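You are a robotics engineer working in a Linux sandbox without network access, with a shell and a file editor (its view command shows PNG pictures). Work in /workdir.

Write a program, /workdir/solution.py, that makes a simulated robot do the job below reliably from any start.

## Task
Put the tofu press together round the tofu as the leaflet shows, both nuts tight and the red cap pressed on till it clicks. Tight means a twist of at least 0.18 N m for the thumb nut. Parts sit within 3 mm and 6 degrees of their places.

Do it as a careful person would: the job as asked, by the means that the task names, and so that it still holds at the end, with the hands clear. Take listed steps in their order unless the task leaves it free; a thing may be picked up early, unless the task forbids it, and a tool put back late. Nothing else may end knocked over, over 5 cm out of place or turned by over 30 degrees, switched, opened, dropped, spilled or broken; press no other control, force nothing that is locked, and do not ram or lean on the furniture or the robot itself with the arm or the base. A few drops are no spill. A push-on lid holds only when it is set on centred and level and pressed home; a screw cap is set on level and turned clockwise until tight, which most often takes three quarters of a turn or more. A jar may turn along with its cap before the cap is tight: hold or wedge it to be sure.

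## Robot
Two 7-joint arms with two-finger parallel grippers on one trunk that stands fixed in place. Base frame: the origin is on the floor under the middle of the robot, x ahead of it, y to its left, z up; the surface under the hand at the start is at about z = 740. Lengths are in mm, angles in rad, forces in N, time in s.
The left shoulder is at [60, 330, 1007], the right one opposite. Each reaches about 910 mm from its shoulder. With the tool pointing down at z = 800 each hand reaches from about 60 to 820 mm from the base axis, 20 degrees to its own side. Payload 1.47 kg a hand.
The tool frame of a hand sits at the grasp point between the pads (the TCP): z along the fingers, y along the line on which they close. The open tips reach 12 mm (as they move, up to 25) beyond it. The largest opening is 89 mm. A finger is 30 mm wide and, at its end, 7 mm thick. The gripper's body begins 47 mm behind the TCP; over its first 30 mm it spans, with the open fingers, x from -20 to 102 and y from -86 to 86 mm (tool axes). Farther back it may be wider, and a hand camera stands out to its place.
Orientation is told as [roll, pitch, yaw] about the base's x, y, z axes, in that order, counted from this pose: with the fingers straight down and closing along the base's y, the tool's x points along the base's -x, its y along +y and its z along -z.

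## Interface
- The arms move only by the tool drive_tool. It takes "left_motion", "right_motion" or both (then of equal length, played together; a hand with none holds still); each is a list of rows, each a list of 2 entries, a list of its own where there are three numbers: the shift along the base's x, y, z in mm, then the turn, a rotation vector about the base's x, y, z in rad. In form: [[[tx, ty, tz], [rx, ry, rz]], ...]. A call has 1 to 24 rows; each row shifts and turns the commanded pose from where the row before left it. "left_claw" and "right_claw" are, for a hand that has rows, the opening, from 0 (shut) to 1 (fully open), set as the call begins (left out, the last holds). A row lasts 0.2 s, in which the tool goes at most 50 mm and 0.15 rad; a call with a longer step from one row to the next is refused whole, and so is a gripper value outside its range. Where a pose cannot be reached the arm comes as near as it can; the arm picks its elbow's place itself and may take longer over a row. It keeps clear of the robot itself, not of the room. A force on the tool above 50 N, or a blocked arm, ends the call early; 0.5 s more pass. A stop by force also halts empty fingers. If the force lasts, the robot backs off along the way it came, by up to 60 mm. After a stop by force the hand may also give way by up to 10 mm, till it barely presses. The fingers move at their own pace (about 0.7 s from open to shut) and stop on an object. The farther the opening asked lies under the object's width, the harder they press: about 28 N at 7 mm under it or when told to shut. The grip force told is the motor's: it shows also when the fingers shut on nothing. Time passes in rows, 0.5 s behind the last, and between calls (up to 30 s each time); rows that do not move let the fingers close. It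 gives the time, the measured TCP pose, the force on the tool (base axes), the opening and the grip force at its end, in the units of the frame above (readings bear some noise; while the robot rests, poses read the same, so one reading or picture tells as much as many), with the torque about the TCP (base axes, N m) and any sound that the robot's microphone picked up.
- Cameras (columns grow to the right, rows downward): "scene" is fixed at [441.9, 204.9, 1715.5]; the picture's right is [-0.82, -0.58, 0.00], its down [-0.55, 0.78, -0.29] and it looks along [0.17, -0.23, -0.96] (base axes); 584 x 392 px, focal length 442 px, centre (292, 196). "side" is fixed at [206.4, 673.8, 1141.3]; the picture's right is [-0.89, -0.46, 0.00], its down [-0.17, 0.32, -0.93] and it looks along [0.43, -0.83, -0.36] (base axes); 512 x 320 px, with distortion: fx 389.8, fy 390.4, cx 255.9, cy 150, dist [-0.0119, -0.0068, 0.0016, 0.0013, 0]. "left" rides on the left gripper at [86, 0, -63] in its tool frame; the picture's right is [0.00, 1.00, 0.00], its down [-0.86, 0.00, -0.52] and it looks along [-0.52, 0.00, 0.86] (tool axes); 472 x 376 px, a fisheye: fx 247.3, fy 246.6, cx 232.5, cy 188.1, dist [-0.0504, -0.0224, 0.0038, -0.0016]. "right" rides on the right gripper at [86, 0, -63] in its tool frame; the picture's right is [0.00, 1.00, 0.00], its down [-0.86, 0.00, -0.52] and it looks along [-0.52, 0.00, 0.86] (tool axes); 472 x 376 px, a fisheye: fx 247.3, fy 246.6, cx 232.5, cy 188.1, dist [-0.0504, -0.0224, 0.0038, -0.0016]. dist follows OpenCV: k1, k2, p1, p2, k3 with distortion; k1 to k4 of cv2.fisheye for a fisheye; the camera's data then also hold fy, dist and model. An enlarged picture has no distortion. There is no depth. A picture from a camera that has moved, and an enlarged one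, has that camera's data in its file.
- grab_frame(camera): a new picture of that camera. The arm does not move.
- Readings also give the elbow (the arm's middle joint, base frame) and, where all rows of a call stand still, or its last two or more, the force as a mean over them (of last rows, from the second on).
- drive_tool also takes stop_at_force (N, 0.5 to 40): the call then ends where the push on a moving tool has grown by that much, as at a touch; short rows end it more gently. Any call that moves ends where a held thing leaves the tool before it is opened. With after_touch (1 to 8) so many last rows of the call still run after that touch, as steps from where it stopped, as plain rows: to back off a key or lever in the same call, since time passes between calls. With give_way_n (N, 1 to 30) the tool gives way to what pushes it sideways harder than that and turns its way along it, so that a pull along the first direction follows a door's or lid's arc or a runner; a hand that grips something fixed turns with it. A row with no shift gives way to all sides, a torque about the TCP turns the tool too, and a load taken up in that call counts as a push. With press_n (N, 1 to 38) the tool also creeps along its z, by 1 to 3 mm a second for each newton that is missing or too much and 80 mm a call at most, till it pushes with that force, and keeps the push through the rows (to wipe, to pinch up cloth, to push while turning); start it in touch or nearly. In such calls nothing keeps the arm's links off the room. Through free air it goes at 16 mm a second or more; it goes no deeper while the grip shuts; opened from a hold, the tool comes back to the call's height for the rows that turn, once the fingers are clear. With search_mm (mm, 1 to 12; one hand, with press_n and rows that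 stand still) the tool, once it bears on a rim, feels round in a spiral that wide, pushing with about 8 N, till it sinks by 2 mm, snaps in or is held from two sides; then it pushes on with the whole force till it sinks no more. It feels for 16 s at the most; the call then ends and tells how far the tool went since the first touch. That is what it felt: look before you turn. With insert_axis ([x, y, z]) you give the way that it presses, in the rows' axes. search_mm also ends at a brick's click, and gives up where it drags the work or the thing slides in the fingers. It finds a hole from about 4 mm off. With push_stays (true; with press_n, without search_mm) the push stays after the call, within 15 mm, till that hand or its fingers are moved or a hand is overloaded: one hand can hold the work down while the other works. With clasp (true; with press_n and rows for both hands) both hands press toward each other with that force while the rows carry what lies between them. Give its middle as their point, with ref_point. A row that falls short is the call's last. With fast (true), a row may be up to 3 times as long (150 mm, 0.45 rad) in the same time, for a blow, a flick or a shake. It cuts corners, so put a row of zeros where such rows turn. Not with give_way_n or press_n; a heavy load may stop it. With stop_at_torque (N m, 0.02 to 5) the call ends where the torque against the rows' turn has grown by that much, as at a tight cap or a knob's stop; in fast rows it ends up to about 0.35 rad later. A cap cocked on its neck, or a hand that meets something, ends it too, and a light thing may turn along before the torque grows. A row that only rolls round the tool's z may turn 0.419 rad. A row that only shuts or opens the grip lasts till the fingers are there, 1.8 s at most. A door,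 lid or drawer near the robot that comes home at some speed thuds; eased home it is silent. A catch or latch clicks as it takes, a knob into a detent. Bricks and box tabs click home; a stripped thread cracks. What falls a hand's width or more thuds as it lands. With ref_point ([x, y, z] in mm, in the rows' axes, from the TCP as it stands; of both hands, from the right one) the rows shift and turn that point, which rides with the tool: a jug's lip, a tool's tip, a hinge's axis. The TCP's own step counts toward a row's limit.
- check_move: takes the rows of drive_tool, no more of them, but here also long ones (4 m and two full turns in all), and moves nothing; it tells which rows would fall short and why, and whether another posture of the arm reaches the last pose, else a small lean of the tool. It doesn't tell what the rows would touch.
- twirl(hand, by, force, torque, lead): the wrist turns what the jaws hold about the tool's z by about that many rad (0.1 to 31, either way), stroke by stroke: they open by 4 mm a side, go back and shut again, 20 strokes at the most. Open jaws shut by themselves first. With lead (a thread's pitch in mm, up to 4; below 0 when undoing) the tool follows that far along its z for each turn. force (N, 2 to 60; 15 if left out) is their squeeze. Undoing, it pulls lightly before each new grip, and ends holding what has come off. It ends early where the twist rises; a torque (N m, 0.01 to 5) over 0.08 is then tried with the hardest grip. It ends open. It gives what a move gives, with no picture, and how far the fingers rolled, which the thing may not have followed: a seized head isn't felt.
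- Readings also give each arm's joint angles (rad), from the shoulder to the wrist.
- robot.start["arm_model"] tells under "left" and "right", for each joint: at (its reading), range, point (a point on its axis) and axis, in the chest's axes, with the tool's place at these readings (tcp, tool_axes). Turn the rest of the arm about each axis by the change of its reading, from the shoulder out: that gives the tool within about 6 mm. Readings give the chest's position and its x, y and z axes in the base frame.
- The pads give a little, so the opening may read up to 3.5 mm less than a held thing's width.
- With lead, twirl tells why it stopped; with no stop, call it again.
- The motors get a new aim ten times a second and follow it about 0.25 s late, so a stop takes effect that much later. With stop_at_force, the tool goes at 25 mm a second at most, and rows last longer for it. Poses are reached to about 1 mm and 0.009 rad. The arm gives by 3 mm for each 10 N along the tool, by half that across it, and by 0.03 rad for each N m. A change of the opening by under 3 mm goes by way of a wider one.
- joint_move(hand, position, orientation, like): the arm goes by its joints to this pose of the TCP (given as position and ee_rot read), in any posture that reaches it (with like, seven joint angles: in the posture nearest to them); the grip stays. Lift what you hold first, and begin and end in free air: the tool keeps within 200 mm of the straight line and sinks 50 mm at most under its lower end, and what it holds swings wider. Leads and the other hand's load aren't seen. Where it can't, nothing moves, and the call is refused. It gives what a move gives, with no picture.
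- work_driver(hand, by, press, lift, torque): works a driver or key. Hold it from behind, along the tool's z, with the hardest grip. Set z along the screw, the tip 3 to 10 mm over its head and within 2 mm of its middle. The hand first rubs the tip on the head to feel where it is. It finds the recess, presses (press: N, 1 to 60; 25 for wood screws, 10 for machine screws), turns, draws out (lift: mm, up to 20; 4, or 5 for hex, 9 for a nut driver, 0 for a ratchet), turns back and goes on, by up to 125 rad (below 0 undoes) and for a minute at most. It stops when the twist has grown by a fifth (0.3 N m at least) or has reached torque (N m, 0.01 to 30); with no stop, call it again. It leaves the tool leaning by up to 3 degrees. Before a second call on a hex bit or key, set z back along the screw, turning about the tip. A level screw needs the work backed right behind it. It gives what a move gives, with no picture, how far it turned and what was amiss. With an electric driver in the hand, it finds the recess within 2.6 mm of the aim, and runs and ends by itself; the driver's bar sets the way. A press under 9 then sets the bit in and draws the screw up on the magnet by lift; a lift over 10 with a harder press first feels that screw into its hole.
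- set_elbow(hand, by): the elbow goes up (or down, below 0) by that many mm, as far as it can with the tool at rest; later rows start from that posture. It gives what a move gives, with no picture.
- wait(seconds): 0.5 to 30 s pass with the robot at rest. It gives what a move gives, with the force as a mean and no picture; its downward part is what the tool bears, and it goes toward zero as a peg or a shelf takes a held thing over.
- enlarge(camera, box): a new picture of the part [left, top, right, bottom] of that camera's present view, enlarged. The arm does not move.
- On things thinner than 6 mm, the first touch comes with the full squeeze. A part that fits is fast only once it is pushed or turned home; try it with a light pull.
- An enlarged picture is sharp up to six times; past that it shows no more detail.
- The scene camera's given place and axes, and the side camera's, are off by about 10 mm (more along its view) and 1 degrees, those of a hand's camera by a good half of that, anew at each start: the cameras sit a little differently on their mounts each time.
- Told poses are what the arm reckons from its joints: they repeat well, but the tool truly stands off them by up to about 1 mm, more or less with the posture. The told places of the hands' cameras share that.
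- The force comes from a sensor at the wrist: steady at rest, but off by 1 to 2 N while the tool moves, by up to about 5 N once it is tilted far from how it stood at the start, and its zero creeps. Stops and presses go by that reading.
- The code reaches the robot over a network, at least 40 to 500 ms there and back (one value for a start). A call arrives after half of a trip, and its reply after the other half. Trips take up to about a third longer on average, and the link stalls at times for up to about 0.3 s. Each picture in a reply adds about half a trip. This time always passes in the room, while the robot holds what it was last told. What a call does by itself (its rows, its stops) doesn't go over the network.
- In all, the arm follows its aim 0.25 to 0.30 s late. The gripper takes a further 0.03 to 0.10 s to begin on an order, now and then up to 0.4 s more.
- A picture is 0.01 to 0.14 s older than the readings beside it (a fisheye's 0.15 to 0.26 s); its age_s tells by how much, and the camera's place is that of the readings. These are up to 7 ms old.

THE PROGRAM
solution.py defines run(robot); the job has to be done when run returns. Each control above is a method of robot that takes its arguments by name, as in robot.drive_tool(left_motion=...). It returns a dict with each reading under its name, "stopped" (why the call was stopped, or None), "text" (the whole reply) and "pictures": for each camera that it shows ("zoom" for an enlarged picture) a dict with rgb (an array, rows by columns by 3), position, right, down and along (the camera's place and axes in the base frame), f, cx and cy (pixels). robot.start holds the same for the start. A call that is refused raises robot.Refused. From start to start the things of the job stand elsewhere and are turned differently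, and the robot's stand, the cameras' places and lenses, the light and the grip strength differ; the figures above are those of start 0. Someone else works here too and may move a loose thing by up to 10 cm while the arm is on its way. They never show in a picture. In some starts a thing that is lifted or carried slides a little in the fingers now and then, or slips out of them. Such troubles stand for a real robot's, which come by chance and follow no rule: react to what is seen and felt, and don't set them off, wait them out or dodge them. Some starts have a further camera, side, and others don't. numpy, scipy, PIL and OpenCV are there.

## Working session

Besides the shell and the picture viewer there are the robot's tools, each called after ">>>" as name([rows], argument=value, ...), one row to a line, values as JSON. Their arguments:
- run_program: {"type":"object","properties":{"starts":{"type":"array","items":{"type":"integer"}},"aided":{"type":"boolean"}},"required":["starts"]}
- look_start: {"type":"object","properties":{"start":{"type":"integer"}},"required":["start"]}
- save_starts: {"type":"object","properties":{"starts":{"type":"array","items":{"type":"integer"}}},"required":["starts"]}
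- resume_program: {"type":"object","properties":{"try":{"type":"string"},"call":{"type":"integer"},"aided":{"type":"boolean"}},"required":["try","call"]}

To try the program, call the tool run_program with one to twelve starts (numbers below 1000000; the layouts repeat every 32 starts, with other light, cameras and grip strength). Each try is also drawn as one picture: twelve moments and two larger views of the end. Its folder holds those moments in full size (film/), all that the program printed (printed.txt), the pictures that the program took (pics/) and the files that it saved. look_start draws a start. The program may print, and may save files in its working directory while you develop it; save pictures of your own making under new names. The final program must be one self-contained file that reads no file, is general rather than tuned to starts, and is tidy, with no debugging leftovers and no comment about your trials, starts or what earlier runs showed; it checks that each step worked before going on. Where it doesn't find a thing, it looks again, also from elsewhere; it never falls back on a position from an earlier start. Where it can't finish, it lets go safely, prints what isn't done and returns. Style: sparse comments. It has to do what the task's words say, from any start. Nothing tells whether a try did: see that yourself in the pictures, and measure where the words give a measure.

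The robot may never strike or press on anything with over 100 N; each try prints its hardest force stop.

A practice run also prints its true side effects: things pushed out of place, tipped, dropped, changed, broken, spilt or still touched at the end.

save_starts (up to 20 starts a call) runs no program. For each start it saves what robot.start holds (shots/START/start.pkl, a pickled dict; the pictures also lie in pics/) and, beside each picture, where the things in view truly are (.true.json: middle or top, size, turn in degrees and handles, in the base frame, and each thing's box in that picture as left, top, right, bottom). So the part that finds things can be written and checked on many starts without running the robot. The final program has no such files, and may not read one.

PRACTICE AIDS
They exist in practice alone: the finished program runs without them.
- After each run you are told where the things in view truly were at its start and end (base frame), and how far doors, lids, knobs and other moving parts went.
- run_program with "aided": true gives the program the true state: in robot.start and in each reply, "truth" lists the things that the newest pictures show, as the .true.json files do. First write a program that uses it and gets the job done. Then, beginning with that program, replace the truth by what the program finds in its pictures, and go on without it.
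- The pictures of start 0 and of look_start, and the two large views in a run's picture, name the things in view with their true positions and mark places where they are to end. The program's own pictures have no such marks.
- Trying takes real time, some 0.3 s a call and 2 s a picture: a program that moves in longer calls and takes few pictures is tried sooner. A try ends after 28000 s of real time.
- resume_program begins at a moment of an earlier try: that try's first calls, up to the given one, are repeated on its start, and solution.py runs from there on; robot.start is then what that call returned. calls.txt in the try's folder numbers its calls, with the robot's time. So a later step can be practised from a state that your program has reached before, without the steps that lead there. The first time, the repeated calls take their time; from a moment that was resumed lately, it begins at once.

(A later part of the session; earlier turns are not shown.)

```bash
cd /workdir && cat src/f_plan.py
```

```text
# ---------------------------------------------------------------- planning

LIFT = 25.0
CRUISE = TABLE + 185


@dataclass(eq=False)
class Grasp:
    cost: float
    hold: np.ndarray    # the tool in the part's frame
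    shut: np.ndarray    # the same, once the fingers have turned the part square
    width: float
    opening: float
    depth: float        # how far the fingers go in from clear over the part
    tilt: float
    square: bool        # the pads lie flat on the part
    rest: np.ndarray    # how the part is put down on the table
    tips: bool          # whether that tips it over


def lets_go(tool, width):
    """Whether the hand can open at this pose over a table at height 0."""
    return (tool[2, 2] < -0.55 and hand_bodies(round(width + 12))[1].lowest(tool) > 12
            and all(hand_bodies(round(w))[0].lowest(tool) > 1.5 for w in (width, width + 12)))


@functools.lru_cache(None)
def grasps(kind, stance):
    """Ways to take a part, the plainest first. A leaning hand reaches farther."""
    lying = kind.resting(frame(rotvec=np.radians(stance.turn)))
    small, tumbled = kind.period < PI, stance.tip is not None
    all_round = small and abs(lying[2, 2]) > 0.5
    signs = (1, -1)[:tumbled * (1 + (kind.two_faced or stance.turn == OVER))]
    tipped = [kind.resting(frame(rotvec=sign * np.radians(stance.tip)) @ lying) for sign in signs]
    slants = np.array([0, -1, 1, -2, 2]) * DEG
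    skews = 12 * slants[:1 if tumbled else {NUT: 3, CAP: 1}.get(kind, 5)]
    styles = [(roll, skew, 7 if small else 18, 0) for roll in 7.5 * slants for skew in skews]
    styles += [(0, 0, 18, 0)] if small else [(0, 0, 7, 0), (0, 0, 7, 1)]
    found = []
    for turn in np.arange(0, 6.28, max(kind.period, PI / 8) if all_round else PI / 2):
        posed = lying if all_round else flat(0, 0, 0, turn) @ lying
        spun = flat(0, 0, 0, turn * all_round)
        *others, box = sorted(apply(posed, kind.body.corners), key=lambda box: box[:, 2].max())
        (length, width, _), middle, top = np.ptp(box, axis=0), box.mean(0), box[:, 2].max()
        if width > 70:
            continue
        ledge = max([0] + [other[:, 2].max() for other in others if other[:, 2].max() < stance.grip])
        for slide, tilt, (roll, skew, spare, shallow) in itertools.product(
                np.linspace(-1, 1, 5) * min(kind.slide, length / 2), np.arange(-30, 56, 5 if small else 10) * DEG, styles):
            rise, end, sin, cos = abs(math.sin(roll)), tip(width), math.sin(tilt), math.cos(tilt)
            opening = min(width + spare + (9 if small else 32) * abs(skew) + (top - stance.grip) * rise, WIDEST)
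            low = max(stance.grip, shallow * (top - 7), ledge + 1.5 + (opening / 2 + 7) * rise - (end - tip(opening)) * cos)
            back = end * sin if tumbled else math.copysign(max(0, end * abs(sin) - 16 * cos + 2), tilt)
            hand = frame(rotvec=(roll, 0, 0)) @ tool_pose((-back, 0, (low - top) / 2 + end * cos + 16 * abs(sin)),
                                                          PI, (0, -tilt, 0))
            hold, shut = (inv(posed) @ flat(middle[0] + slide, middle[1], (top + low) / 2, s) @ hand for s in (skew, 0))
            aside, _, ahead = apply(inv(shut), kind.body.centre) * (small and (tumbled or slide != 0))
            if low + width / 2 * rise > top - 3 or abs(aside) > 11 or ahead > end + 1:
                continue
            rest = next((pose for pose in tipped if lets_go(pose @ shut, width)), lying)
            cost = (max(abs(tilt), tilt_of(rest @ shut @ DOWN)) + (3 - 2.5 * tumbled) * abs(roll) + 4 * abs(skew)
                    + abs(slide) / 80 + (18 - spare) / 50 + 0.4 * shallow + max(0, ahead - end + 3) / 15
                    + 1.5 * (tumbled and rest is lying))
            found.append(Grasp(cost, spun @ hold, spun @ shut, width, opening, (top - low + 7) / cos, tilt,
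                               roll == skew == 0, rest @ inv(spun), rest is not lying))
    return sorted(found, key=lambda grasp: grasp.cost)


class Planner:
    def __init__(self, table):
        self.table = table

    def strain(self, arm, pose, width, part, lift=LIFT):
        """How awkward a pose is; infinite if it is out of reach or too tight."""
        room = self.table.room(arm, pose, width, part) if pose[2, 2] < -0.5 and arm.reaches(pose, lift) else 0
        return math.inf if room < 8 else max(0, 20 - room) / 20 + max(0, 15 - arm.slack(pose)) / 100

    def picks(self, part, to_seat):
        """(arm, grasp, seat) for taking a part, the best first; the seat is turned to suit the grasp."""
        kind, options, best = part.kind, [], math.inf
        stance, steepest = kind.stance(part.pose)[0], {NUT: 0.0, CAP: 0.4}.get(kind, 0.6)
        for grasp, arm in itertools.product(grasps(kind, stance), self.table.arms):
            if grasp.cost > best + 0.4:
                break
            if to_seat and (stance.tip or not grasp.square or abs(grasp.tilt) > steepest):
                continue
            pick = part.pose @ grasp.hold
            cost = grasp.cost + self.strain(arm, pick, grasp.opening, part)
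            if (cost == math.inf or kind.body.gap(hand_bodies(round(grasp.opening))[1], grasp.hold) < 6
                    or self.table.room(arm, pick @ frame((0, 0, -grasp.depth)), grasp.opening, part) < 8):
                continue
            cost += 0.06 * abs(arm.winding(pick) - arm.winding(arm.pose)) + norm((pick - arm.pose)[:2, 3]) / 1500
            for turn in np.arange(0, 6.28, max(kind.period, PI / 4)) if to_seat else [0]:
                seat, extra = part.seat @ flat(0, 0, 0, turn), 0
                if to_seat:
                    place = self.table.base.pose @ seat @ grasp.hold
                    extra = self.strain(arm, raised(place, 6), grasp.width + 12, part, part.entry + 18)
                    extra += 0.05 * abs(arm.winding(place) - arm.winding(pick))
                    if kind is NUT and abs(arm.winding(place) - 3.05 - 2.25 * arm.side) > 0.4:
                        continue
                if extra < math.inf:
                    options.append((cost + extra, arm, grasp, seat if to_seat else None))
                    best = min(best, cost + extra)
        return [option[1:] for option in sorted(options, key=lambda option: option[0])]

    def free_places(self, arm, rest, avoid):
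        """Tool poses that lay the held part on a free spot of the table, handy for both arms."""
        body, tips = arm.load.kind.body, arm.grasp.tips
        tool = arm.load.kind.resting(rest) @ inv(arm.held)
        tool = raised(tool, max(0, 1.6 - min(hand_bodies(round(arm.width + more))[0].lowest(tool) for more in (0, 12))))
        here, home = arm.pose[:2, 3], self.table.base.pose[:2, 3]
        yaw = swing_and_yaw(arm.pose)[1] - swing_and_yaw(tool)[1]

        def detour(spot):
            handy = min(other.slack(other.upright((*spot, TABLE + 60), PI)) for other in self.table.arms)
            return norm(spot - here) + 0.5 * norm(spot - home) + 500 * (handy < 20)

        spots = sorted(np.mgrid[340 + 64 * tips:661:32, -320:321:32].reshape(2, -1).T, key=detour)
        for margin, place, turn in itertools.product((40, 22), spots, sorted(np.arange(-6, 6) * PI / 6, key=abs)):
            goal = flat(*place, TABLE, yaw + turn) @ tool
            pose = goal @ arm.held
            gap = min([self.table.gap(body, pose)] + [BASE.body.gap(body, inv(base) @ pose) for base in avoid])
            if gap > margin * (1 + 0.6 * tips) and self.strain(arm, goal, arm.width + 12, arm.load) < 0.2 + 0.4 * tips:
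                yield goal

    def outlook(self, arm, place, winding):
        """A free pose from which the hand's camera sees a place."""
        pose = arm.drawn_in(arm.upright((*place[:2], TABLE + 200), winding) @ frame((40, 0, 0)))
        while self.table.room(arm, pose, arm.width) < 20 or norm((pose[:3, 3] - arm.shoulder)[:2]) < 200:
            pose = arm.drawn_in(shifted(pose, (math.copysign(10, 450 - pose[0, 3]), 0, 4)))
        return pose

    def low_course(self, arm, goal):
        """The course from which a load would fall least far: round what stands between rather than over it."""
        cell = 4
        skyline, outline = self.table.skyline(cell, 16), apply(arm.held, arm.load.kind.body.points)

        def risk(course):
            cells = ((np.array([apply(pose, outline)[:, :2] for pose in course]) + (0, 1000)) / cell).round().astype(int)
            heights = skyline[cells[..., 0], cells[..., 1]].max(1)
            steps = norm(np.diff(cells, axis=0), axis=2).mean(1)
            return (12 + np.maximum(heights[:-1], heights[1:])) @ steps + 10 * heights.max()

        def sideways(pose):
            return unit(np.cross(UP, (pose - arm.pose)[:3, 3]))

        def allowed(pose):
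            return arm.reaches(pose) and pose[0, 3] > 340 and abs(pose[1, 3]) < 420 and abs(apply(pose, outline)[:, 1]).max() < 480

        detours = [[shifted(pose, swerve * sideways(goal)) for pose in (arm.pose, goal)] for swerve in range(-280, 281, 20)]
        for heading in yaw_of(self.table.base.pose) + np.arange(8) * PI / 4:
            gate = shifted(goal, apply(flat(0, 0, 0, heading), (130, 0, 0)))
            straight = arm.course(gate)
            detours += [(shifted(straight[len(straight) // 2], swerve * sideways(gate)), gate)
                        for swerve in (0, -70, 70, -140, 140)]
        return min([arm.course(goal)] + [arm.course(via) + arm.course(gate, via)[1:] + arm.course(goal, gate)[1:]
                                         for via, gate in detours if allowed(via) and allowed(gate)], key=risk)

    def way(self, arm, goal):
        """Poses that lead to the goal clear of all that stands between. A load stays as low as it can."""
        course = self.low_course(arm, goal) if arm.load else arm.course(goal)
        lowest = min(arm.pose[2, 3], goal[2, 3])
        if not arm.load and len(course) > 3:
            lowest = max(lowest, CRUISE)

        def at(pose, z):
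            return arm.drawn_in(raised(pose, z - pose[2, 3]))

        def free(pose):
            if arm.load:
                body = arm.load.kind.body
                if (body.lowest(pose @ arm.held) < TABLE + 14
                        or any(self.table.gap(body, pose @ held) < 14 for held in arm.droops())):
                    return False
            return self.table.room(arm, pose, arm.width) > 20

        levels = np.arange(lowest, TABLE + 340, 10)
        heights = [next((z for z in levels if free(at(pose, z))), TABLE + 340) for pose in course[:-1]]
        heights = np.array([max(arm.pose[2, 3], heights[0]), *heights[1:], goal[2, 3]])
        heights = np.minimum(np.maximum.accumulate(heights), np.maximum.accumulate(heights[::-1])[::-1])
        heights = [heights[max(i - 1, 0):i + 2].max() for i in range(len(course))]
        return ([at(arm.pose, z) for z in np.arange(arm.pose[2, 3] + 40, heights[0], 40)]
                + [at(pose, z) for pose, z in zip(course, heights)]
                + [at(goal, z) for z in np.arange(goal[2, 3] + 40, heights[-1], 40)[::-1]] + [goal])

    def workable(self, base, spare=0.0):
        """Whether an upright hand gets over each stud, and the base is well on the table."""
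        return apply(base, BASE.body.points)[:, 0].min() > 300 and all(
            max(arm.slack(arm.upright(apply(base, (*post, STUD_TOP + 55)), PI)) for arm in self.table.arms) > spare
            for post in POSTS)

    def pulls(self, wedged):
        """(parts in the way, post, shift, poses passed) for drawing the base within reach and off a wedged part."""
        base, options = self.table.base, []
        around = self.table.standing(base, *self.table.on_base())

        def gap(pose, thing):
            return BASE.body.gap(thing.kind.body, inv(pose) @ thing.pose)

        for post, heading in itertools.product(POSTS, np.arange(0, 6.28, PI / 12)):
            step, trailing, passed = 10 * np.array([math.cos(heading), math.sin(heading), 0]), base.pose, []
            for count in range(1, 26):
                # The base moves somewhere between going straight and trailing freely behind its post.
                held = apply(trailing, (*post, 0))
                lever = held - trailing[:3, 3]
                trailing = shifted(turned(trailing, np.cross(lever, step) / (lever @ lever + 90 ** 2), held), step)
                passed += [shifted(base.pose, count * step), trailing]
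                if all(self.workable(pose, 8) and (not wedged or gap(pose, wedged) > 35) for pose in passed[-2:]):
                    in_way = [thing for thing in around
                              if min(gap(pose, thing) for pose in passed) < min(18, gap(base.pose, thing) - 3)]
                    if all(thing in self.table.parts and thing is not wedged for thing in in_way):
                        cost = 10 * count + 200 * len(in_way) + 150 * differ(BASE, base.pose, trailing)[1]
                        options.append((cost, in_way, post, count * step, passed))
                    break
        return [option[1:] for option in sorted(options, key=lambda option: option[0])]

    def post_holds(self, post, shift):
        """(arm, tool pose) for taking a post of the base under its thread."""
        base = self.table.base
        for tilt, arm, winding in itertools.product(np.arange(0, 51, 10) * DEG, self.table.arms,
                                                    PI + np.array([0, 0.4, -0.4, 0.8, -0.8, 1.6, -1.6])):
            point = apply(base.pose, (*post, 100))
            pose = arm.upright(point, winding) @ frame(rotvec=(0, tilt, 0)) @ frame((0, 0, -14))
            if (BASE.body.gap(hand_bodies(36)[1], inv(base.pose) @ pose) > 8 and self.strain(arm, pose, 36, base, 50) < 0.3
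                    and arm.reaches(shifted(pose, shift), 50)
                    and self.table.room(arm, shifted(pose, shift), 36, base, *self.table.on_base()) > 14):
                yield arm, pose
```

```bash
cd /workdir && cat src/g_job.py
```

```text
# ---------------------------------------------------------------- the job

ATTEMPTS = 10
PROBES = [(0, 0, 0)] * 2 + [apply(flat(0, 0, 0, turn * DEG), (radius, 0, 0)) for radius, turns in (
    (0.8, (0, 180, 90, 270)), (1.4, (45, 225, 135, 315)), (1.8, (0, 180, 90, 270))) for turn in turns]


class Job:
    def __init__(self, robot):
        self.robot = robot
        self.table = Table(robot)
        self.planner = Planner(self.table)
        self.arms, self.base, self.parts = self.table.arms, self.table.base, self.table.parts
        self.shaken = False     # something may have fallen on what is already put together

    def travel(self, arm, goal):
        arm.sweep(self.planner.way(arm, goal))
        if norm((goal - arm.pose)[:3, 3]) > 3:
            arm.settle(goal, 0)

    def park(self, arm):
        place = arm.shoulder + (240, 70 * arm.side, 0)
        goal = arm.upright(place, np.clip(arm.joints[6] + PI, 1, 5.2))
        if arm.wrist_flipped():
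            arm.rise(max(0, place[2] - arm.pose[2, 3]))
            arm.untwist(goal)
        if norm(place - arm.pose[:3, 3]) > 10:
            arm.sweep(self.planner.way(arm, goal))
        if abs(arm.joints[2]) > PI / 2:
            arm.untwist(goal)

    def use(self, arm):
        self.park(self.arms[arm is self.arms[0]])
        if not arm.camera.calibrated:
            self.calibrate(arm)
        return arm

    def nearer_arm(self, place):
        return self.use(self.arms[bool(place[1] < 0)])

    def views_round(self, arm, place, count=4, radius=None):
        """Pictures of a place from all round; with a radius, close ones."""
        if arm.width < 80:
            arm.grip(WIDEST)
        for winding in np.linspace(0.8, 5.4, count)[::1 if arm.joints[6] < 0 else -1]:
            self.travel(arm, self.planner.outlook(arm, place, winding))
            yield self.table.look(arm.camera, radius and arm.camera.fisheye_box(place, radius))

    def calibrate(self, arm):
        """Looks at the base from all round, to learn how the hand's camera sits."""
        sightings, base = [], self.base.pose
        for view in self.views_round(arm, base[:3, 3], 5):
            for guess in self.table.candidates(view, self.base)[:1] + [base]:
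                pose = self.table.identify(view, self.base, guess, LOOSE)
                if pose is not None:
                    sightings.append((view, pose))
                    base = flat(*pose[:2, 3], TABLE, yaw_of(pose))
                    break
        arm.camera.correction, base = fit_camera(sightings)
        arm.camera.calibrated = True
        self.table.put(self.base, base)

    def overviews(self):
        for arm, (x, y) in itertools.product(self.arms, ((360, 340), (600, 380), (640, 110), (380, 110))):
            self.park(self.arms[arm is self.arms[0]])
            self.travel(arm, arm.drawn_in(arm.upright((x, y * arm.side, TABLE + 230), 0.5)))
            yield self.table.look(arm.camera)

    def signs_of(self, part):
        """Places where a missing part may be."""
        yield from self.table.patches(self.table.look(self.table.scene), part)
        if part.lost_at is not None:
            yield part.lost_at
        for view in self.overviews():
            yield from self.table.patches(view, part)[:1]

    def inspect(self, part, place):
        arm, kind = self.nearer_arm(place), part.kind
        middle = gather(self.table.without_lookalikes(self.views_round(arm, place), part), kind, place)
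        return middle is not None and self.table.make_out(
            self.views_round(self.nearer_arm(middle), middle, radius=1.3 * kind.body.radius + 20), part, middle)

    def search(self, thing):
        """Finds a thing: from afar with the arms out of the way, then with the hands' cameras."""
        for arm in self.arms:
            self.park(arm)
        if thing in self.table.survey():
            return
        if thing is self.base:
            found = any(self.table.find([view], thing) for view in self.overviews())
        else:
            found = any(self.inspect(thing, place) for place in self.signs_of(thing))
        if not found:
            thing.lost_at = None
            raise Setback(f"the {thing.kind.name} is not to be seen")

    def see_base(self, *views):
        if not self.table.find(views, self.base):
            raise Setback("the base is no longer where it was")

    def choose(self, part, to_seat):
        for direct in (True, False)[not to_seat:]:
            for arm, grasp, seat in self.planner.picks(part, direct)[:12]:
                self.use(arm)
                poses = [part.pose @ grasp.hold] + ([self.base.pose @ seat @ grasp.hold] if direct else [])
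                if arm.can_pass(*(p for pose in poses for p in (arm.drawn_in(raised(pose, 100)), pose))):
                    return arm, grasp, seat
        raise Setback(f"no hand gets at the {part.kind.name}")

    def approach(self, part, to_seat):
        """Brings open fingers to just over a part, by sight. Gives arm, grasp and seat."""
        kind, looked = part.kind, False
        for _ in range(8):
            arm, grasp, seat = self.choose(part, to_seat)
            near = part.pose @ grasp.hold @ frame((0, 0, -grasp.depth))
            hover = arm.drawn_in(raised(near, 55))
            arrived = looked and norm((hover - arm.pose)[:2, 3]) < 25 and norm(turn_of(inv(hover) @ arm.pose)) < 0.25
            if not arrived:
                self.travel(arm, hover)
            if abs(arm.width - grasp.opening) > 1.5:
                arm.grip(grasp.opening)
            if arrived:
                arm.settle(near, 1)
            before, view = part.pose, self.table.look(arm.camera)
            looked = self.table.find([view], part)
            if kind is CAP and abs(before[2, 2]) > 0.99:
                part.pose = shifted(before, (part.pose - before)[:3, 3])
            change = inv(before) @ part.pose
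            if arrived and looked and norm(change[:3, 3]) < 3 and norm(turn_of(change)) < 0.08:
                return arm, grasp, seat
            if not arrived and not looked:
                part.lose()
                raise Setback(f"the {kind.name} is no longer where it was")
            for other in self.table.neighbours(part, 60):
                if not other.mounted:
                    self.table.follow([view], other, 0.85)
        part.lose()
        raise Setback(f"the {kind.name} does not stay put")

    def seize(self, part, to_seat):
        """Shuts the fingers on a part. Gives the arm, and the seat if the grasp serves for putting it there."""
        kind = part.kind
        arm, grasp, seat = self.approach(part, to_seat)
        pick = part.pose @ grasp.hold
        if arm.feel((pick - arm.pose)[:3, 3], 4, step=3)["stopped"] and arm.pose[2, 3] > pick[2, 3] + 3:
            part.lose()
            raise Setback(f"the fingers met something beside the {kind.name}")
        for extra in np.arange(0, 2.5, 0.35):
            arm.grip(grasp.width - kind.squeeze - extra)
            if arm.squeeze > 2.6 or kind is not TOFU:
                break
        if arm.squeeze < 2 or arm.width > grasp.width + 8:
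            part.lose()
            raise Setback(f"the fingers did not shut on the {kind.name}")
        arm.load, arm.grasp, arm.held = part, grasp, inv(arm.pose) @ pick @ inv(grasp.shut)
        arm.held[1, 3] = inv(grasp.shut)[1, 3]
        return arm, seat

    def take(self, part, to_seat):
        arm, seat = self.seize(part, to_seat)
        if arm.feel(LIFT * UP, 8, step=4.5)["stopped"]:
            arm.release().lose()
            raise Setback(f"the {part.kind.name} does not come up")
        self.see_load(arm, *[PINCHED] * (part.kind.period < PI))
        self.table.survey()
        return arm, seat

    def see_load(self, arm, *doubts):
        """Measures how the part lies in the fingers. Gives the picture."""
        kind, views = arm.load.kind, [self.table.look(arm.camera)]
        if kind is BAR:
            views.append(self.table.look(arm.camera, arm.camera.fisheye_box(apply(arm.pose, (85, 0, 12)), 26)))
        best, held, skew = 0, arm.held, turn_of(arm.grasp.shut @ inv(arm.grasp.hold))
        guesses = [arm.pose @ held @ turned(np.eye(4), k * skew, apply(inv(held), PADS))
                   for k in np.linspace(0, 1, 1 + int(norm(skew) / 0.1))]
        for doubt in (*doubts, GRIPPED, FALLEN):
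            share, pose = fit(views, kind.shape, guesses, doubt, arm.pose)
            if share > best + 0.07:
                best, arm.held = share, inv(arm.pose) @ pose
            if best > 0.88:
                break
        if best < 0.62:
            arm.held = held
            raise Setback(f"the {kind.name} has shifted in the fingers")
        return views[0]

    def let_go(self, arm):
        arm.release()
        arm.grip(arm.width + 12)
        if arm.grasp.tips or not arm.grasp.square:
            arm.feel(-arm.pose[:3, 2] * (arm.grasp.depth + 10), 8, step=4.5)
        arm.rise(65)

    def lay_down(self, arm, avoid=()):
        part = arm.load
        goals = (goal for rest in (arm.grasp.rest, DOWN @ arm.held)
                 for goal in itertools.islice(self.planner.free_places(arm, rest, avoid), 20))
        goal = next((goal for goal in goals if arm.can_pass(raised(goal, LIFT), goal)), None)
        if goal is None:
            raise Setback(f"there is no free place for the {part.kind.name}")
        self.travel(arm, raised(goal, 18))
        arm.feel(-24 * UP, 2.5, step=2)
        self.let_go(arm)
        part.pose = self.table.settled(part, raised(part.pose, TABLE - part.kind.body.lowest(part.pose)))
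        if arm.grasp.tips or not part.lies_plainly():
            part.lose()
        if arm.wrist_flipped():
            self.park(arm)

    def move_aside(self, part, avoid=()):
        self.lay_down(self.take(part, False)[0], avoid)
        if part.pose is None:
            self.search(part)

    def draw_base(self, wedged=None):
        """Draws the base by a post, to within reach and off a wedged part."""
        for in_way, post, shift, passed in self.planner.pulls(wedged):
            if not any(self.planner.post_holds(post, shift)):
                continue
            for part in in_way:
                self.move_aside(part, passed)
            for arm, pose in self.planner.post_holds(post, shift):
                if self.use(arm).can_pass(raised(pose, 50), pose, shifted(pose, shift)):
                    return self.pull_post(arm, inv(self.base.pose) @ pose, shift)
        raise Setback("the base cannot be drawn to a better place")

    def pull_post(self, arm, hold, shift):
        start = self.base.pose
        self.travel(arm, arm.drawn_in(raised(start @ hold, 70)))
        arm.grip(36)
        self.see_base(self.table.look(arm.camera))
        if differ(BASE, start, self.base.pose)[0] > 10:
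            raise Setback("the base is no longer where it was")
        arm.settle(raised(self.base.pose @ hold, 50), 1)
        if arm.feel(-50 * UP, 5, step=5)["stopped"]:
            raise Setback("the fingers met something beside the post")
        arm.grip(7)
        if abs(arm.width - 14) > 3:
            raise Setback("the fingers did not shut on the post")
        arm.feel(shift, 25, step=5)
        self.table.put(self.base, shifted(self.base.pose, (arm.pose - self.base.pose @ hold)[:3, 3] * (1, 1, 0)))
        arm.grip(36)
        arm.rise(80)
        self.see_base(self.table.look(arm.camera))

    def make_room(self, part):
        """Moves away whatever keeps the fingers from a part."""
        for other in self.table.neighbours(part, 30):
            if other is self.base and part not in self.table.on_base():
                self.draw_base(part)
            elif other in self.parts and not other.mounted and self.planner.picks(other, False):
                self.move_aside(other)
            else:
                continue
            part.lose()
            return self.search(part)
        raise Setback(f"no hand gets at the {part.kind.name}")

    def aim(self, arm, seat):
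        """Measures base and held part in one picture. Gives the tool's pose with the part on its seat."""
        for attempt in range(4):
            goal = flat(*self.base.pose[:3, 3], yaw_of(self.base.pose)) @ seat @ inv(arm.held)
            over = raised(goal, arm.load.entry + 23)
            if attempt and norm((over - arm.pose)[:3, 3]) < 8:
                return goal
            if arm.slack(over) < -8 or self.table.room(arm, raised(goal, 6), arm.width) < 4:
                break
            self.travel(arm, over)
            near_end = arm.camera.fisheye_box((*apply(arm.pose, (110, 0, 0))[:2], TABLE + 30), 80)
            self.see_base(self.see_load(arm, STEADY), self.table.look(arm.camera, near_end))
        raise Setback(f"the {arm.load.kind.name} cannot be put in as it is held")

    def insert(self, arm, seat):
        """Lowers the held part onto its seat; a cap or a nut only as far as it goes by itself."""
        part = arm.load
        near_enough = {CAP: 9.5, NUT: 9.5, GRID: 2}.get(part.kind, 4.5)
        for offset in PROBES:
            goal = self.aim(arm, seat @ frame(offset))
            arm.settle(raised(goal, part.entry + 4), 3 if part.kind in (GRID, BAR, NUT) else 1)
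            for force in (3, 8, 8):
                arm.feel((goal[2, 3] - 4 - arm.pose[2, 3]) * UP, force, step=1.5)
                short = arm.pose[2, 3] - goal[2, 3]
                if short < near_enough:
                    return
                if part.kind not in (GRID, BAR) or short > part.entry - 1:
                    break
            arm.rise(part.entry + 23 - short)
        raise Setback(f"the {part.kind.name} does not go down onto its seat")

    def press_home(self, arm):
        """Pushes the held cap on till it clicks. If the fingers slide along it instead, they press on its top."""
        cap, arm.clicked = arm.load, False
        arm.grip(0)
        arm.feel(-23 * UP, 16)
        self.let_go(arm)
        if not arm.clicked and self.sits([self.table.look(arm.camera)], cap):
            arm.grip(0)
            lowest = apply(arm.pose, (np.clip(-100 * arm.pose[2, 0], -13, 13), 0, tip(0)))
            arm.settle(shifted(arm.pose, apply(cap.pose, (0, 0, 27)) - lowest), 1)
            arm.feel(-34 * UP, 25, step=1.5)
            arm.rise(45)
            arm.grip(36)
        if not arm.clicked:
            cap.lose()
            raise Setback("the cap did not click")
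        cap.fast = True

    def screw_down(self, arm):
        """Runs the held nut down its stud, stroke by stroke, and tightens it."""
        def off_centre():
            return arm.pose[:3, :3] @ arm.held[:3, 3] * (1, 1, 0)

        arm.spin(min(arm.stroke(), PI), PITCH, stop_at_torque=0.15, ref_point=off_centre().tolist())
        nut = arm.release()
        for stroke in range(14):
            arm.grip(NUT_WIDTH + 11)
            if stroke == 0:
                arm.drive([(off_centre(), (0, 0, 0))])
            arm.spin(-(arm.stroke(-1) // NUT.period) * NUT.period)
            arm.grip(NUT_WIDTH - 3)
            if arm.squeeze < 1:
                break
            if arm.spin(arm.stroke(), PITCH, stop_at_torque=0.15) and self.tighten(arm):
                nut.fast = True
                arm.grip(NUT_WIDTH + 12)
                arm.rise(65)
                arm.spin(min(0, arm.stroke()))
                return
        nut.lose()
        raise Setback("the nut does not get tight")

    def tighten(self, arm):
        """Turns with the hardest grip till the twist is well over the mark or the jaws begin to give."""
        arm.grip(0)
        flats, twists = arm.width, []
        while arm.stroke() > -0.3 and len(twists) < 30:
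            arm.spin(0.06)
            twists.append(arm.twist)
            flats, twist = min(flats, arm.width), np.mean(twists[-5:])
            if len(twists) > 6 and twist > 0.4 or arm.width > flats + 0.9:
                return twist > 0.2
            if len(twists) > 8 and twist < 0.06:
                break
        return False

    def sits(self, views, part):
        """Whether the pictures show a part in its place."""
        seat = self.base.pose @ part.seat
        turns = np.arange(3) * NUT.period / 3 if part.kind is NUT else [0]
        share, part.pose = self.table.measure(views, part, [seat @ flat(0, 0, 0, turn) for turn in turns])
        return share > 0.55 and self.table.on_seat(part)

    def look_over(self, arm, part):
        """Makes sure from all round that a part sits in its place."""
        views = list(self.views_round(arm, self.base.pose[:3, 3]))
        self.see_base(*views)
        if not self.sits(views, part):
            part.lose()
            raise Setback(f"the {part.kind.name} does not sit in its place")

    def verify(self, arm, part):
        views = [self.table.look(arm.camera)]
        if not (self.table.follow(views, self.base, 0.65) and self.sits(views, part)):
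            self.look_over(arm, part)
        part.mounted = True

    def check_stack(self):
        """Looks whether the uppermost of the loosely stacked parts is still in its place."""
        for part in [part for part in self.parts if part.mounted and not part.fast][-1:]:
            self.look_over(self.nearer_arm(self.base.pose[:3, 3]), part)
        self.shaken = False

    def get_bearings(self):
        self.search(self.base)
        self.park(self.nearer_arm(self.base.pose[:3, 3]))
        self.table.align_scene()

    def fetch(self, part):
        """Takes a part in a grasp that serves for its seat; frees, rights or shifts it first where need be."""
        for _ in range(7):
            if not self.planner.picks(part, False):
                self.make_room(part)
            elif self.shaken and not part.lies_plainly():
                self.move_aside(part)
            else:
                if self.shaken:
                    self.check_stack()
                if not self.planner.workable(self.base.pose):
                    self.draw_base()
                self.table.pair_nuts()
                arm, seat = self.take(part, True)
                if seat is not None:
                    return arm, seat
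                self.lay_down(arm)
                if part.pose is None:
                    self.search(part)
        raise Setback(f"no hand can bring the {part.kind.name} to its place")

    def mount(self, part):
        if not self.table.on_seat(part):
            part.fast = False
            for other in self.table.on_base()[::-1]:
                if other is not part and not other.mounted:
                    self.move_aside(other)
            arm, seat = self.fetch(part)
            self.insert(arm, seat)
        elif part.kind in (CAP, NUT) and not part.fast:
            arm, _ = self.seize(part, True)
            arm.feel(-3 * UP, 3)
        else:
            part.mounted = True
            return
        {CAP: self.press_home, NUT: self.screw_down}.get(part.kind, self.let_go)(arm)
        self.verify(arm, part)

    def clear_hands(self):
        for arm in sorted(self.arms, key=lambda arm: arm.pose[2, 3]):
            if arm.load and arm.feel(20 * UP, 8, step=4.5)["stopped"]:
                arm.release().lose()
            if arm.load:
                self.table.survey()
                self.lay_down(arm)
            elif arm.squeeze > 1:
                arm.grip(arm.width + 10)
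            self.park(arm)

    def assemble(self):
        setbacks, tidy = collections.Counter(), False
        while todo := [part for part in self.parts if not part.mounted]:
            try:
                if not tidy:
                    self.clear_hands()
                if not self.table.scene.calibrated:
                    self.get_bearings()
                self.table.survey()
                for part in todo:
                    if part.pose is None and (part is todo[0] or part.lost_at is not None):
                        self.search(part)
                self.mount(todo[0])
                tidy = True
            except (Setback, self.robot.Refused) as setback:
                print(f"Setback: {setback}.")
                tidy, self.shaken = False, True
                setbacks[todo[0]] += 1
                if setbacks[todo[0]] == ATTEMPTS:
                    return

    def withdraw(self):
        for _ in range(3):
            with contextlib.suppress(Setback, self.robot.Refused):
                return self.clear_hands()


def run(robot):
    job = Job(robot)
    job.assemble()
    job.withdraw()
    left = [part.kind.name for part in job.parts if not part.mounted]
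    print("Not in place: " + ", ".join(left) + "." if left else "The press is put together.")
```

```bash
cd /workdir && cat t/debug.py build.sh t/summ.py t/short.py; ./build.sh t/debug.py && python3 -c "import solution"
```

```text
# ======== debug appendix
import pickle, time, traceback
np.set_printoptions(precision=2, suppress=True, linewidth=170)
_N = {'press base': BASE, 'drain grid': GRID, 'firm tofu block': TOFU, 'tofu mould': MOULD, 'press plate': PLATE, 'cross bar': BAR, 'thumb nut': NUT, 'spout cap': CAP, 'tofu dish': DISH}
class _D: t = 0; n = 0; truth = []; job = None; log = None; pics = 0; last = {}; t0 = time.time(); quiet = False
def _p(*a):
    _D.log.write(f"[{_D.n} {_D.t:.0f}s] " + ' '.join(str(x) for x in a) + '\n'); _D.log.flush()
class _Robot:
    def __init__(s, r): s.r = r; s.start = r.start; s.Refused = r.Refused
    def __getattr__(s, name):
        def call(**k):
            try: r = getattr(s.r, name)(**k)
            except s.r.Refused as e: _p('REFUSED', name, e); raise
            finally: _D.n += 1
            _D.t = r.get('time_s', _D.t)
            if name == 'enlarge':
                _D.truth = r.get('truth') or []; _D.pic = r['pictures']['zoom']
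            elif name == 'check_move':
                if any('fall short' in x for x in r): _p('check', r['text'][:260].replace('\n', ' '))
            else:
                h = k.get('hand') or ('left' if 'left_motion' in k else 'right')
                o = {a: round(b * (WIDEST if 'claw' in a else 1), 1) for a, b in k.items() if 'motion' not in a and isinstance(b, (int, float))}
                extra = [l[:170] for l in r['text'].split('\n') if l and not l.startswith(('left_', 'right_', 'chest', 'time_s', 'stopped')) and 'joints allow' not in l]
                rows = np.array(k.get(h + '_motion', np.zeros((1, 2, 3))))
                _p('  .', h[0], len(rows) if name == 'drive_tool' else name, rows[:, 0].sum(0).round(1), o or '', r[h + '_position'], 'F', r[h + '_wrist_force'], 'M', r[h + '_moment'][2], 'w', r[h + '_width'], r[h + '_grasp_force'], 'j7', r[h + '_joint angles'][6], 'el', np.array(r[h + '_joint angles'][:6]), (r['stopped'] or '')[:45], *extra)
            return r
        return call
def _wrap(cls, name, before=None, after=None):
    f = getattr(cls, name)
    def g(*a, **k):
        if before: before(*a, **k)
        r = f(*a, **k)
        if after: after(r, *a, **k)
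        return r
    setattr(cls, name, g)
def _looked(v, table, cam, box=None):
    _D.pics += 1
    pickle.dump(dict(pic=_D.pic, cam=cam.name, corr=cam.correction, mount=cam.mount, wood=cam.wood, clear=np.packbits(v.clear), truth=_D.truth, n=_D.n,
                     arms=[(a.pose, a.width, a.load and a.load.kind.name, a.held) for a in table.arms], cams=[(c.correction, c.calibrated, c.wood) for c in (table.scene, *(a.camera for a in table.arms))],
                     things=[(t.kind.name, t.pose, t.mounted) for t in (table.leaflet, table.base, table.dish, *table.parts)]), open(f'v{_D.pics:03d}.pkl', 'wb'))
    _p('look', cam.name, f'v{_D.pics:03d}')
    for t in _D.truth:
        key = t['name']; c = np.array(t['centre']); old = _D.last.setdefault(key, [])
        if all(norm(c - o) > 3 for o in old[-(2 if 'nut' in key else 1):]):
            if len(old) > ('nut' in key): _p('   moved', key, c, t['yaw'], t['tilt'])
            if 'nut' in key and len(old) >= 2:
                keep = [o for o in old[-2:] if any(u['name'] == key and norm(o - u['centre']) < 3 for u in _D.truth)]
                old += keep[:1] or old[-2:-1]
            old.append(c)
_wrap(Table, 'look', after=_looked)
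def _err(kind, p):
    c = apply(p, (0, 0, kind.body.corners[..., 2].max() / 2))
    ts = [t for t in _D.truth if _N.get(t['name']) is kind]
    if not ts: return ''
    t = min(ts, key=lambda t: norm(t['centre'] - c))
    return f"err {(c - t['centre']).round(1)} {wrap(yaw_of(p) - (t['yaw'] + 22.5 * (kind is NUT)) * DEG, kind.period) / DEG:.1f} tilt {tilt_of(p) / DEG:.0f}/{t['tilt']}"
_fit = fit
def fit(views, shape, guesses, *a, **k):
    q, p = _fit(views, shape, guesses, *a, **k)
    kind = next(x for x in (*_N.values(), LEAFLET) if x.shape is shape)
    if q > 0: _p('   fit', kind.name, f'{q:.2f}', p[:3, 3].round(1), f'{yaw_of(p) / DEG:.1f}', (p[:2, 2] / DEG).round(1), 'd', (p - guesses[0])[:3, 3].round(1), _err(kind, p))
    return q, p
_gather = gather
def gather(views, kind, near):
    m = _gather(views, kind, near); _p('GATHER', kind.name, f'v{_D.pics:03d}', np.round(near).tolist(), None if m is None else m.round(1).tolist(), '' if m is None else _err(kind, frame(m - kind.body.centre))); return m
_wrap(Table, 'make_out', after=lambda r, s, v, part, m: _p('MADE_OUT', part.kind.name, f'v{_D.pics:03d}', m.round(1).tolist(), r and (part.kind.stance(part.pose)[0].turn, part.pose[:3, 3].round(1), _err(part.kind, part.pose))))
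for _m in ('calibrate', 'search', 'inspect', 'take', 'lay_down', 'draw_base', 'make_room', 'move_aside', 'check_stack', 'insert', 'screw_down', 'tighten', 'verify', 'mount', 'clear_hands'):
    _wrap(Job, _m, before=lambda s, *a, _m=_m, **k: _p('==' if _m == 'mount' else '--', _m, *[x.kind.name if isinstance(x, Thing) else x.name for x in a if isinstance(x, (Thing, Arm))], f'real {time.time() - _D.t0:.0f} cpu {time.process_time():.0f}'))
_wrap(Job, 'choose', after=lambda r, *a: _p('chose', r[0].name, f'tilt {r[1].tilt / DEG:.0f} cost {r[1].cost:.2f} open {r[1].opening:.0f}', 'tips' if r[1].tips else 'relay' if r[2] is None else ''))
_wrap(Setback, '__init__', before=lambda s, m: _p('!! SETBACK', m))
_run = run
def run(robot):
    _D.log = open('trace.txt', 'w')
    try: _run(_Robot(robot))
    except Exception: print(traceback.format_exc())
    print(f'calls {_D.n} pictures {_D.pics} sim {_D.t:.0f} real {time.time() - _D.t0:.0f} cpu {time.process_time():.0f}')
#!/bin/bash
cd /workdir; cat src/*.py $@ > solution.py; python3 -c "import ast;ast.parse(open('solution.py').read())"; wc -l solution.py
import re,glob,sys,numpy as np
np.set_printoptions(precision=1,suppress=True,linewidth=200)
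for d in sorted(glob.glob('/workdir/runs/%03d_*'%int(sys.argv[1])),key=lambda d:int(d.split('start')[1])):
    L=open(d+'/trace.txt').read().split('\n');J=[];tw=[];cur=None;ins={};part=None;F=0;heard=set()
    for l in L:
        m=re.search(r'\. ([lr]) .* F \[([^\]]*)\] M (\S+) w (\S+) (\S+) j7 (\S+) el \[([^\]]*)\](.*)',l)
        if '== mount' in l: part=l.split()[4]
        if '-- tighten' in l: cur=[];tw.append(cur)
        elif '-- ' in l: cur=None
        if '-- insert' in l: ins.setdefault(part,0);inins=True
        elif '-- ' in l: inins=False
        if m:
            J.append(np.r_[np.array(m.group(7).split(),float),float(m.group(6))]);F=max(F,np.linalg.norm(eval(m.group(2))))
            if cur is not None: cur.append(float(m.group(3)))
            if 'heard' in m.group(8): heard.add(part+':'+m.group(8).split('heard')[1][1:22].strip())
        if 'fit base' in l and inins: ins[part]+=1
    J=np.array(J)
    print(d.split('start')[1],'lean %.2f j3 %.1f j7 %.2f F %.0f'%(abs(np.sin(J[:,1])*np.sin(J[:,2]))[8:].max(),abs(J[8:,2]).max(),abs(J[:,6]).max(),F),'leant',sum('leant' in l for l in L),'jm',sum('joint_move' in l for l in L),'elb',sum('set_elbow' in l for l in L),'tw',[round(float(np.convolve(t,np.ones(3)/3).max()),2) for t in tw],{k:v for k,v in ins.items() if v>1+(k=='nut')},*sorted(heard))
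import re,glob,sys,numpy as np,collections
res=collections.defaultdict(list)
for r in sys.argv[1:]:
  for d in sorted(glob.glob('/workdir/runs/%03d_*'%int(r))):
    part=None;ins=False;z=None;cur=None
    for l in open(d+'/trace.txt'):
        if '== mount' in l: part=l.split()[4]
        if '-- insert' in l: ins=True;cur=[];res[part].append(cur)
        elif '-- ' in l: ins=False
        m=re.search(r'\. [lr] \d+ \[([^\]]*)\] (.*?)\[([^\]]*)\] F',l)
        if m:
            p=eval(m.group(3));f=re.search(r"force': (\d+)",m.group(2))
            if ins and f and int(f.group(1))<12:
                goal=z+float(m.group(1).split()[2])+4;cur.append(('' if f.group(1)=='3' else '>')+'%.1f'%(p[2]-goal))
            z=p[2]
for k,v in res.items(): print(k,' | '.join(' '.join(c) for c in v if c));print()
1873 solution.py
```

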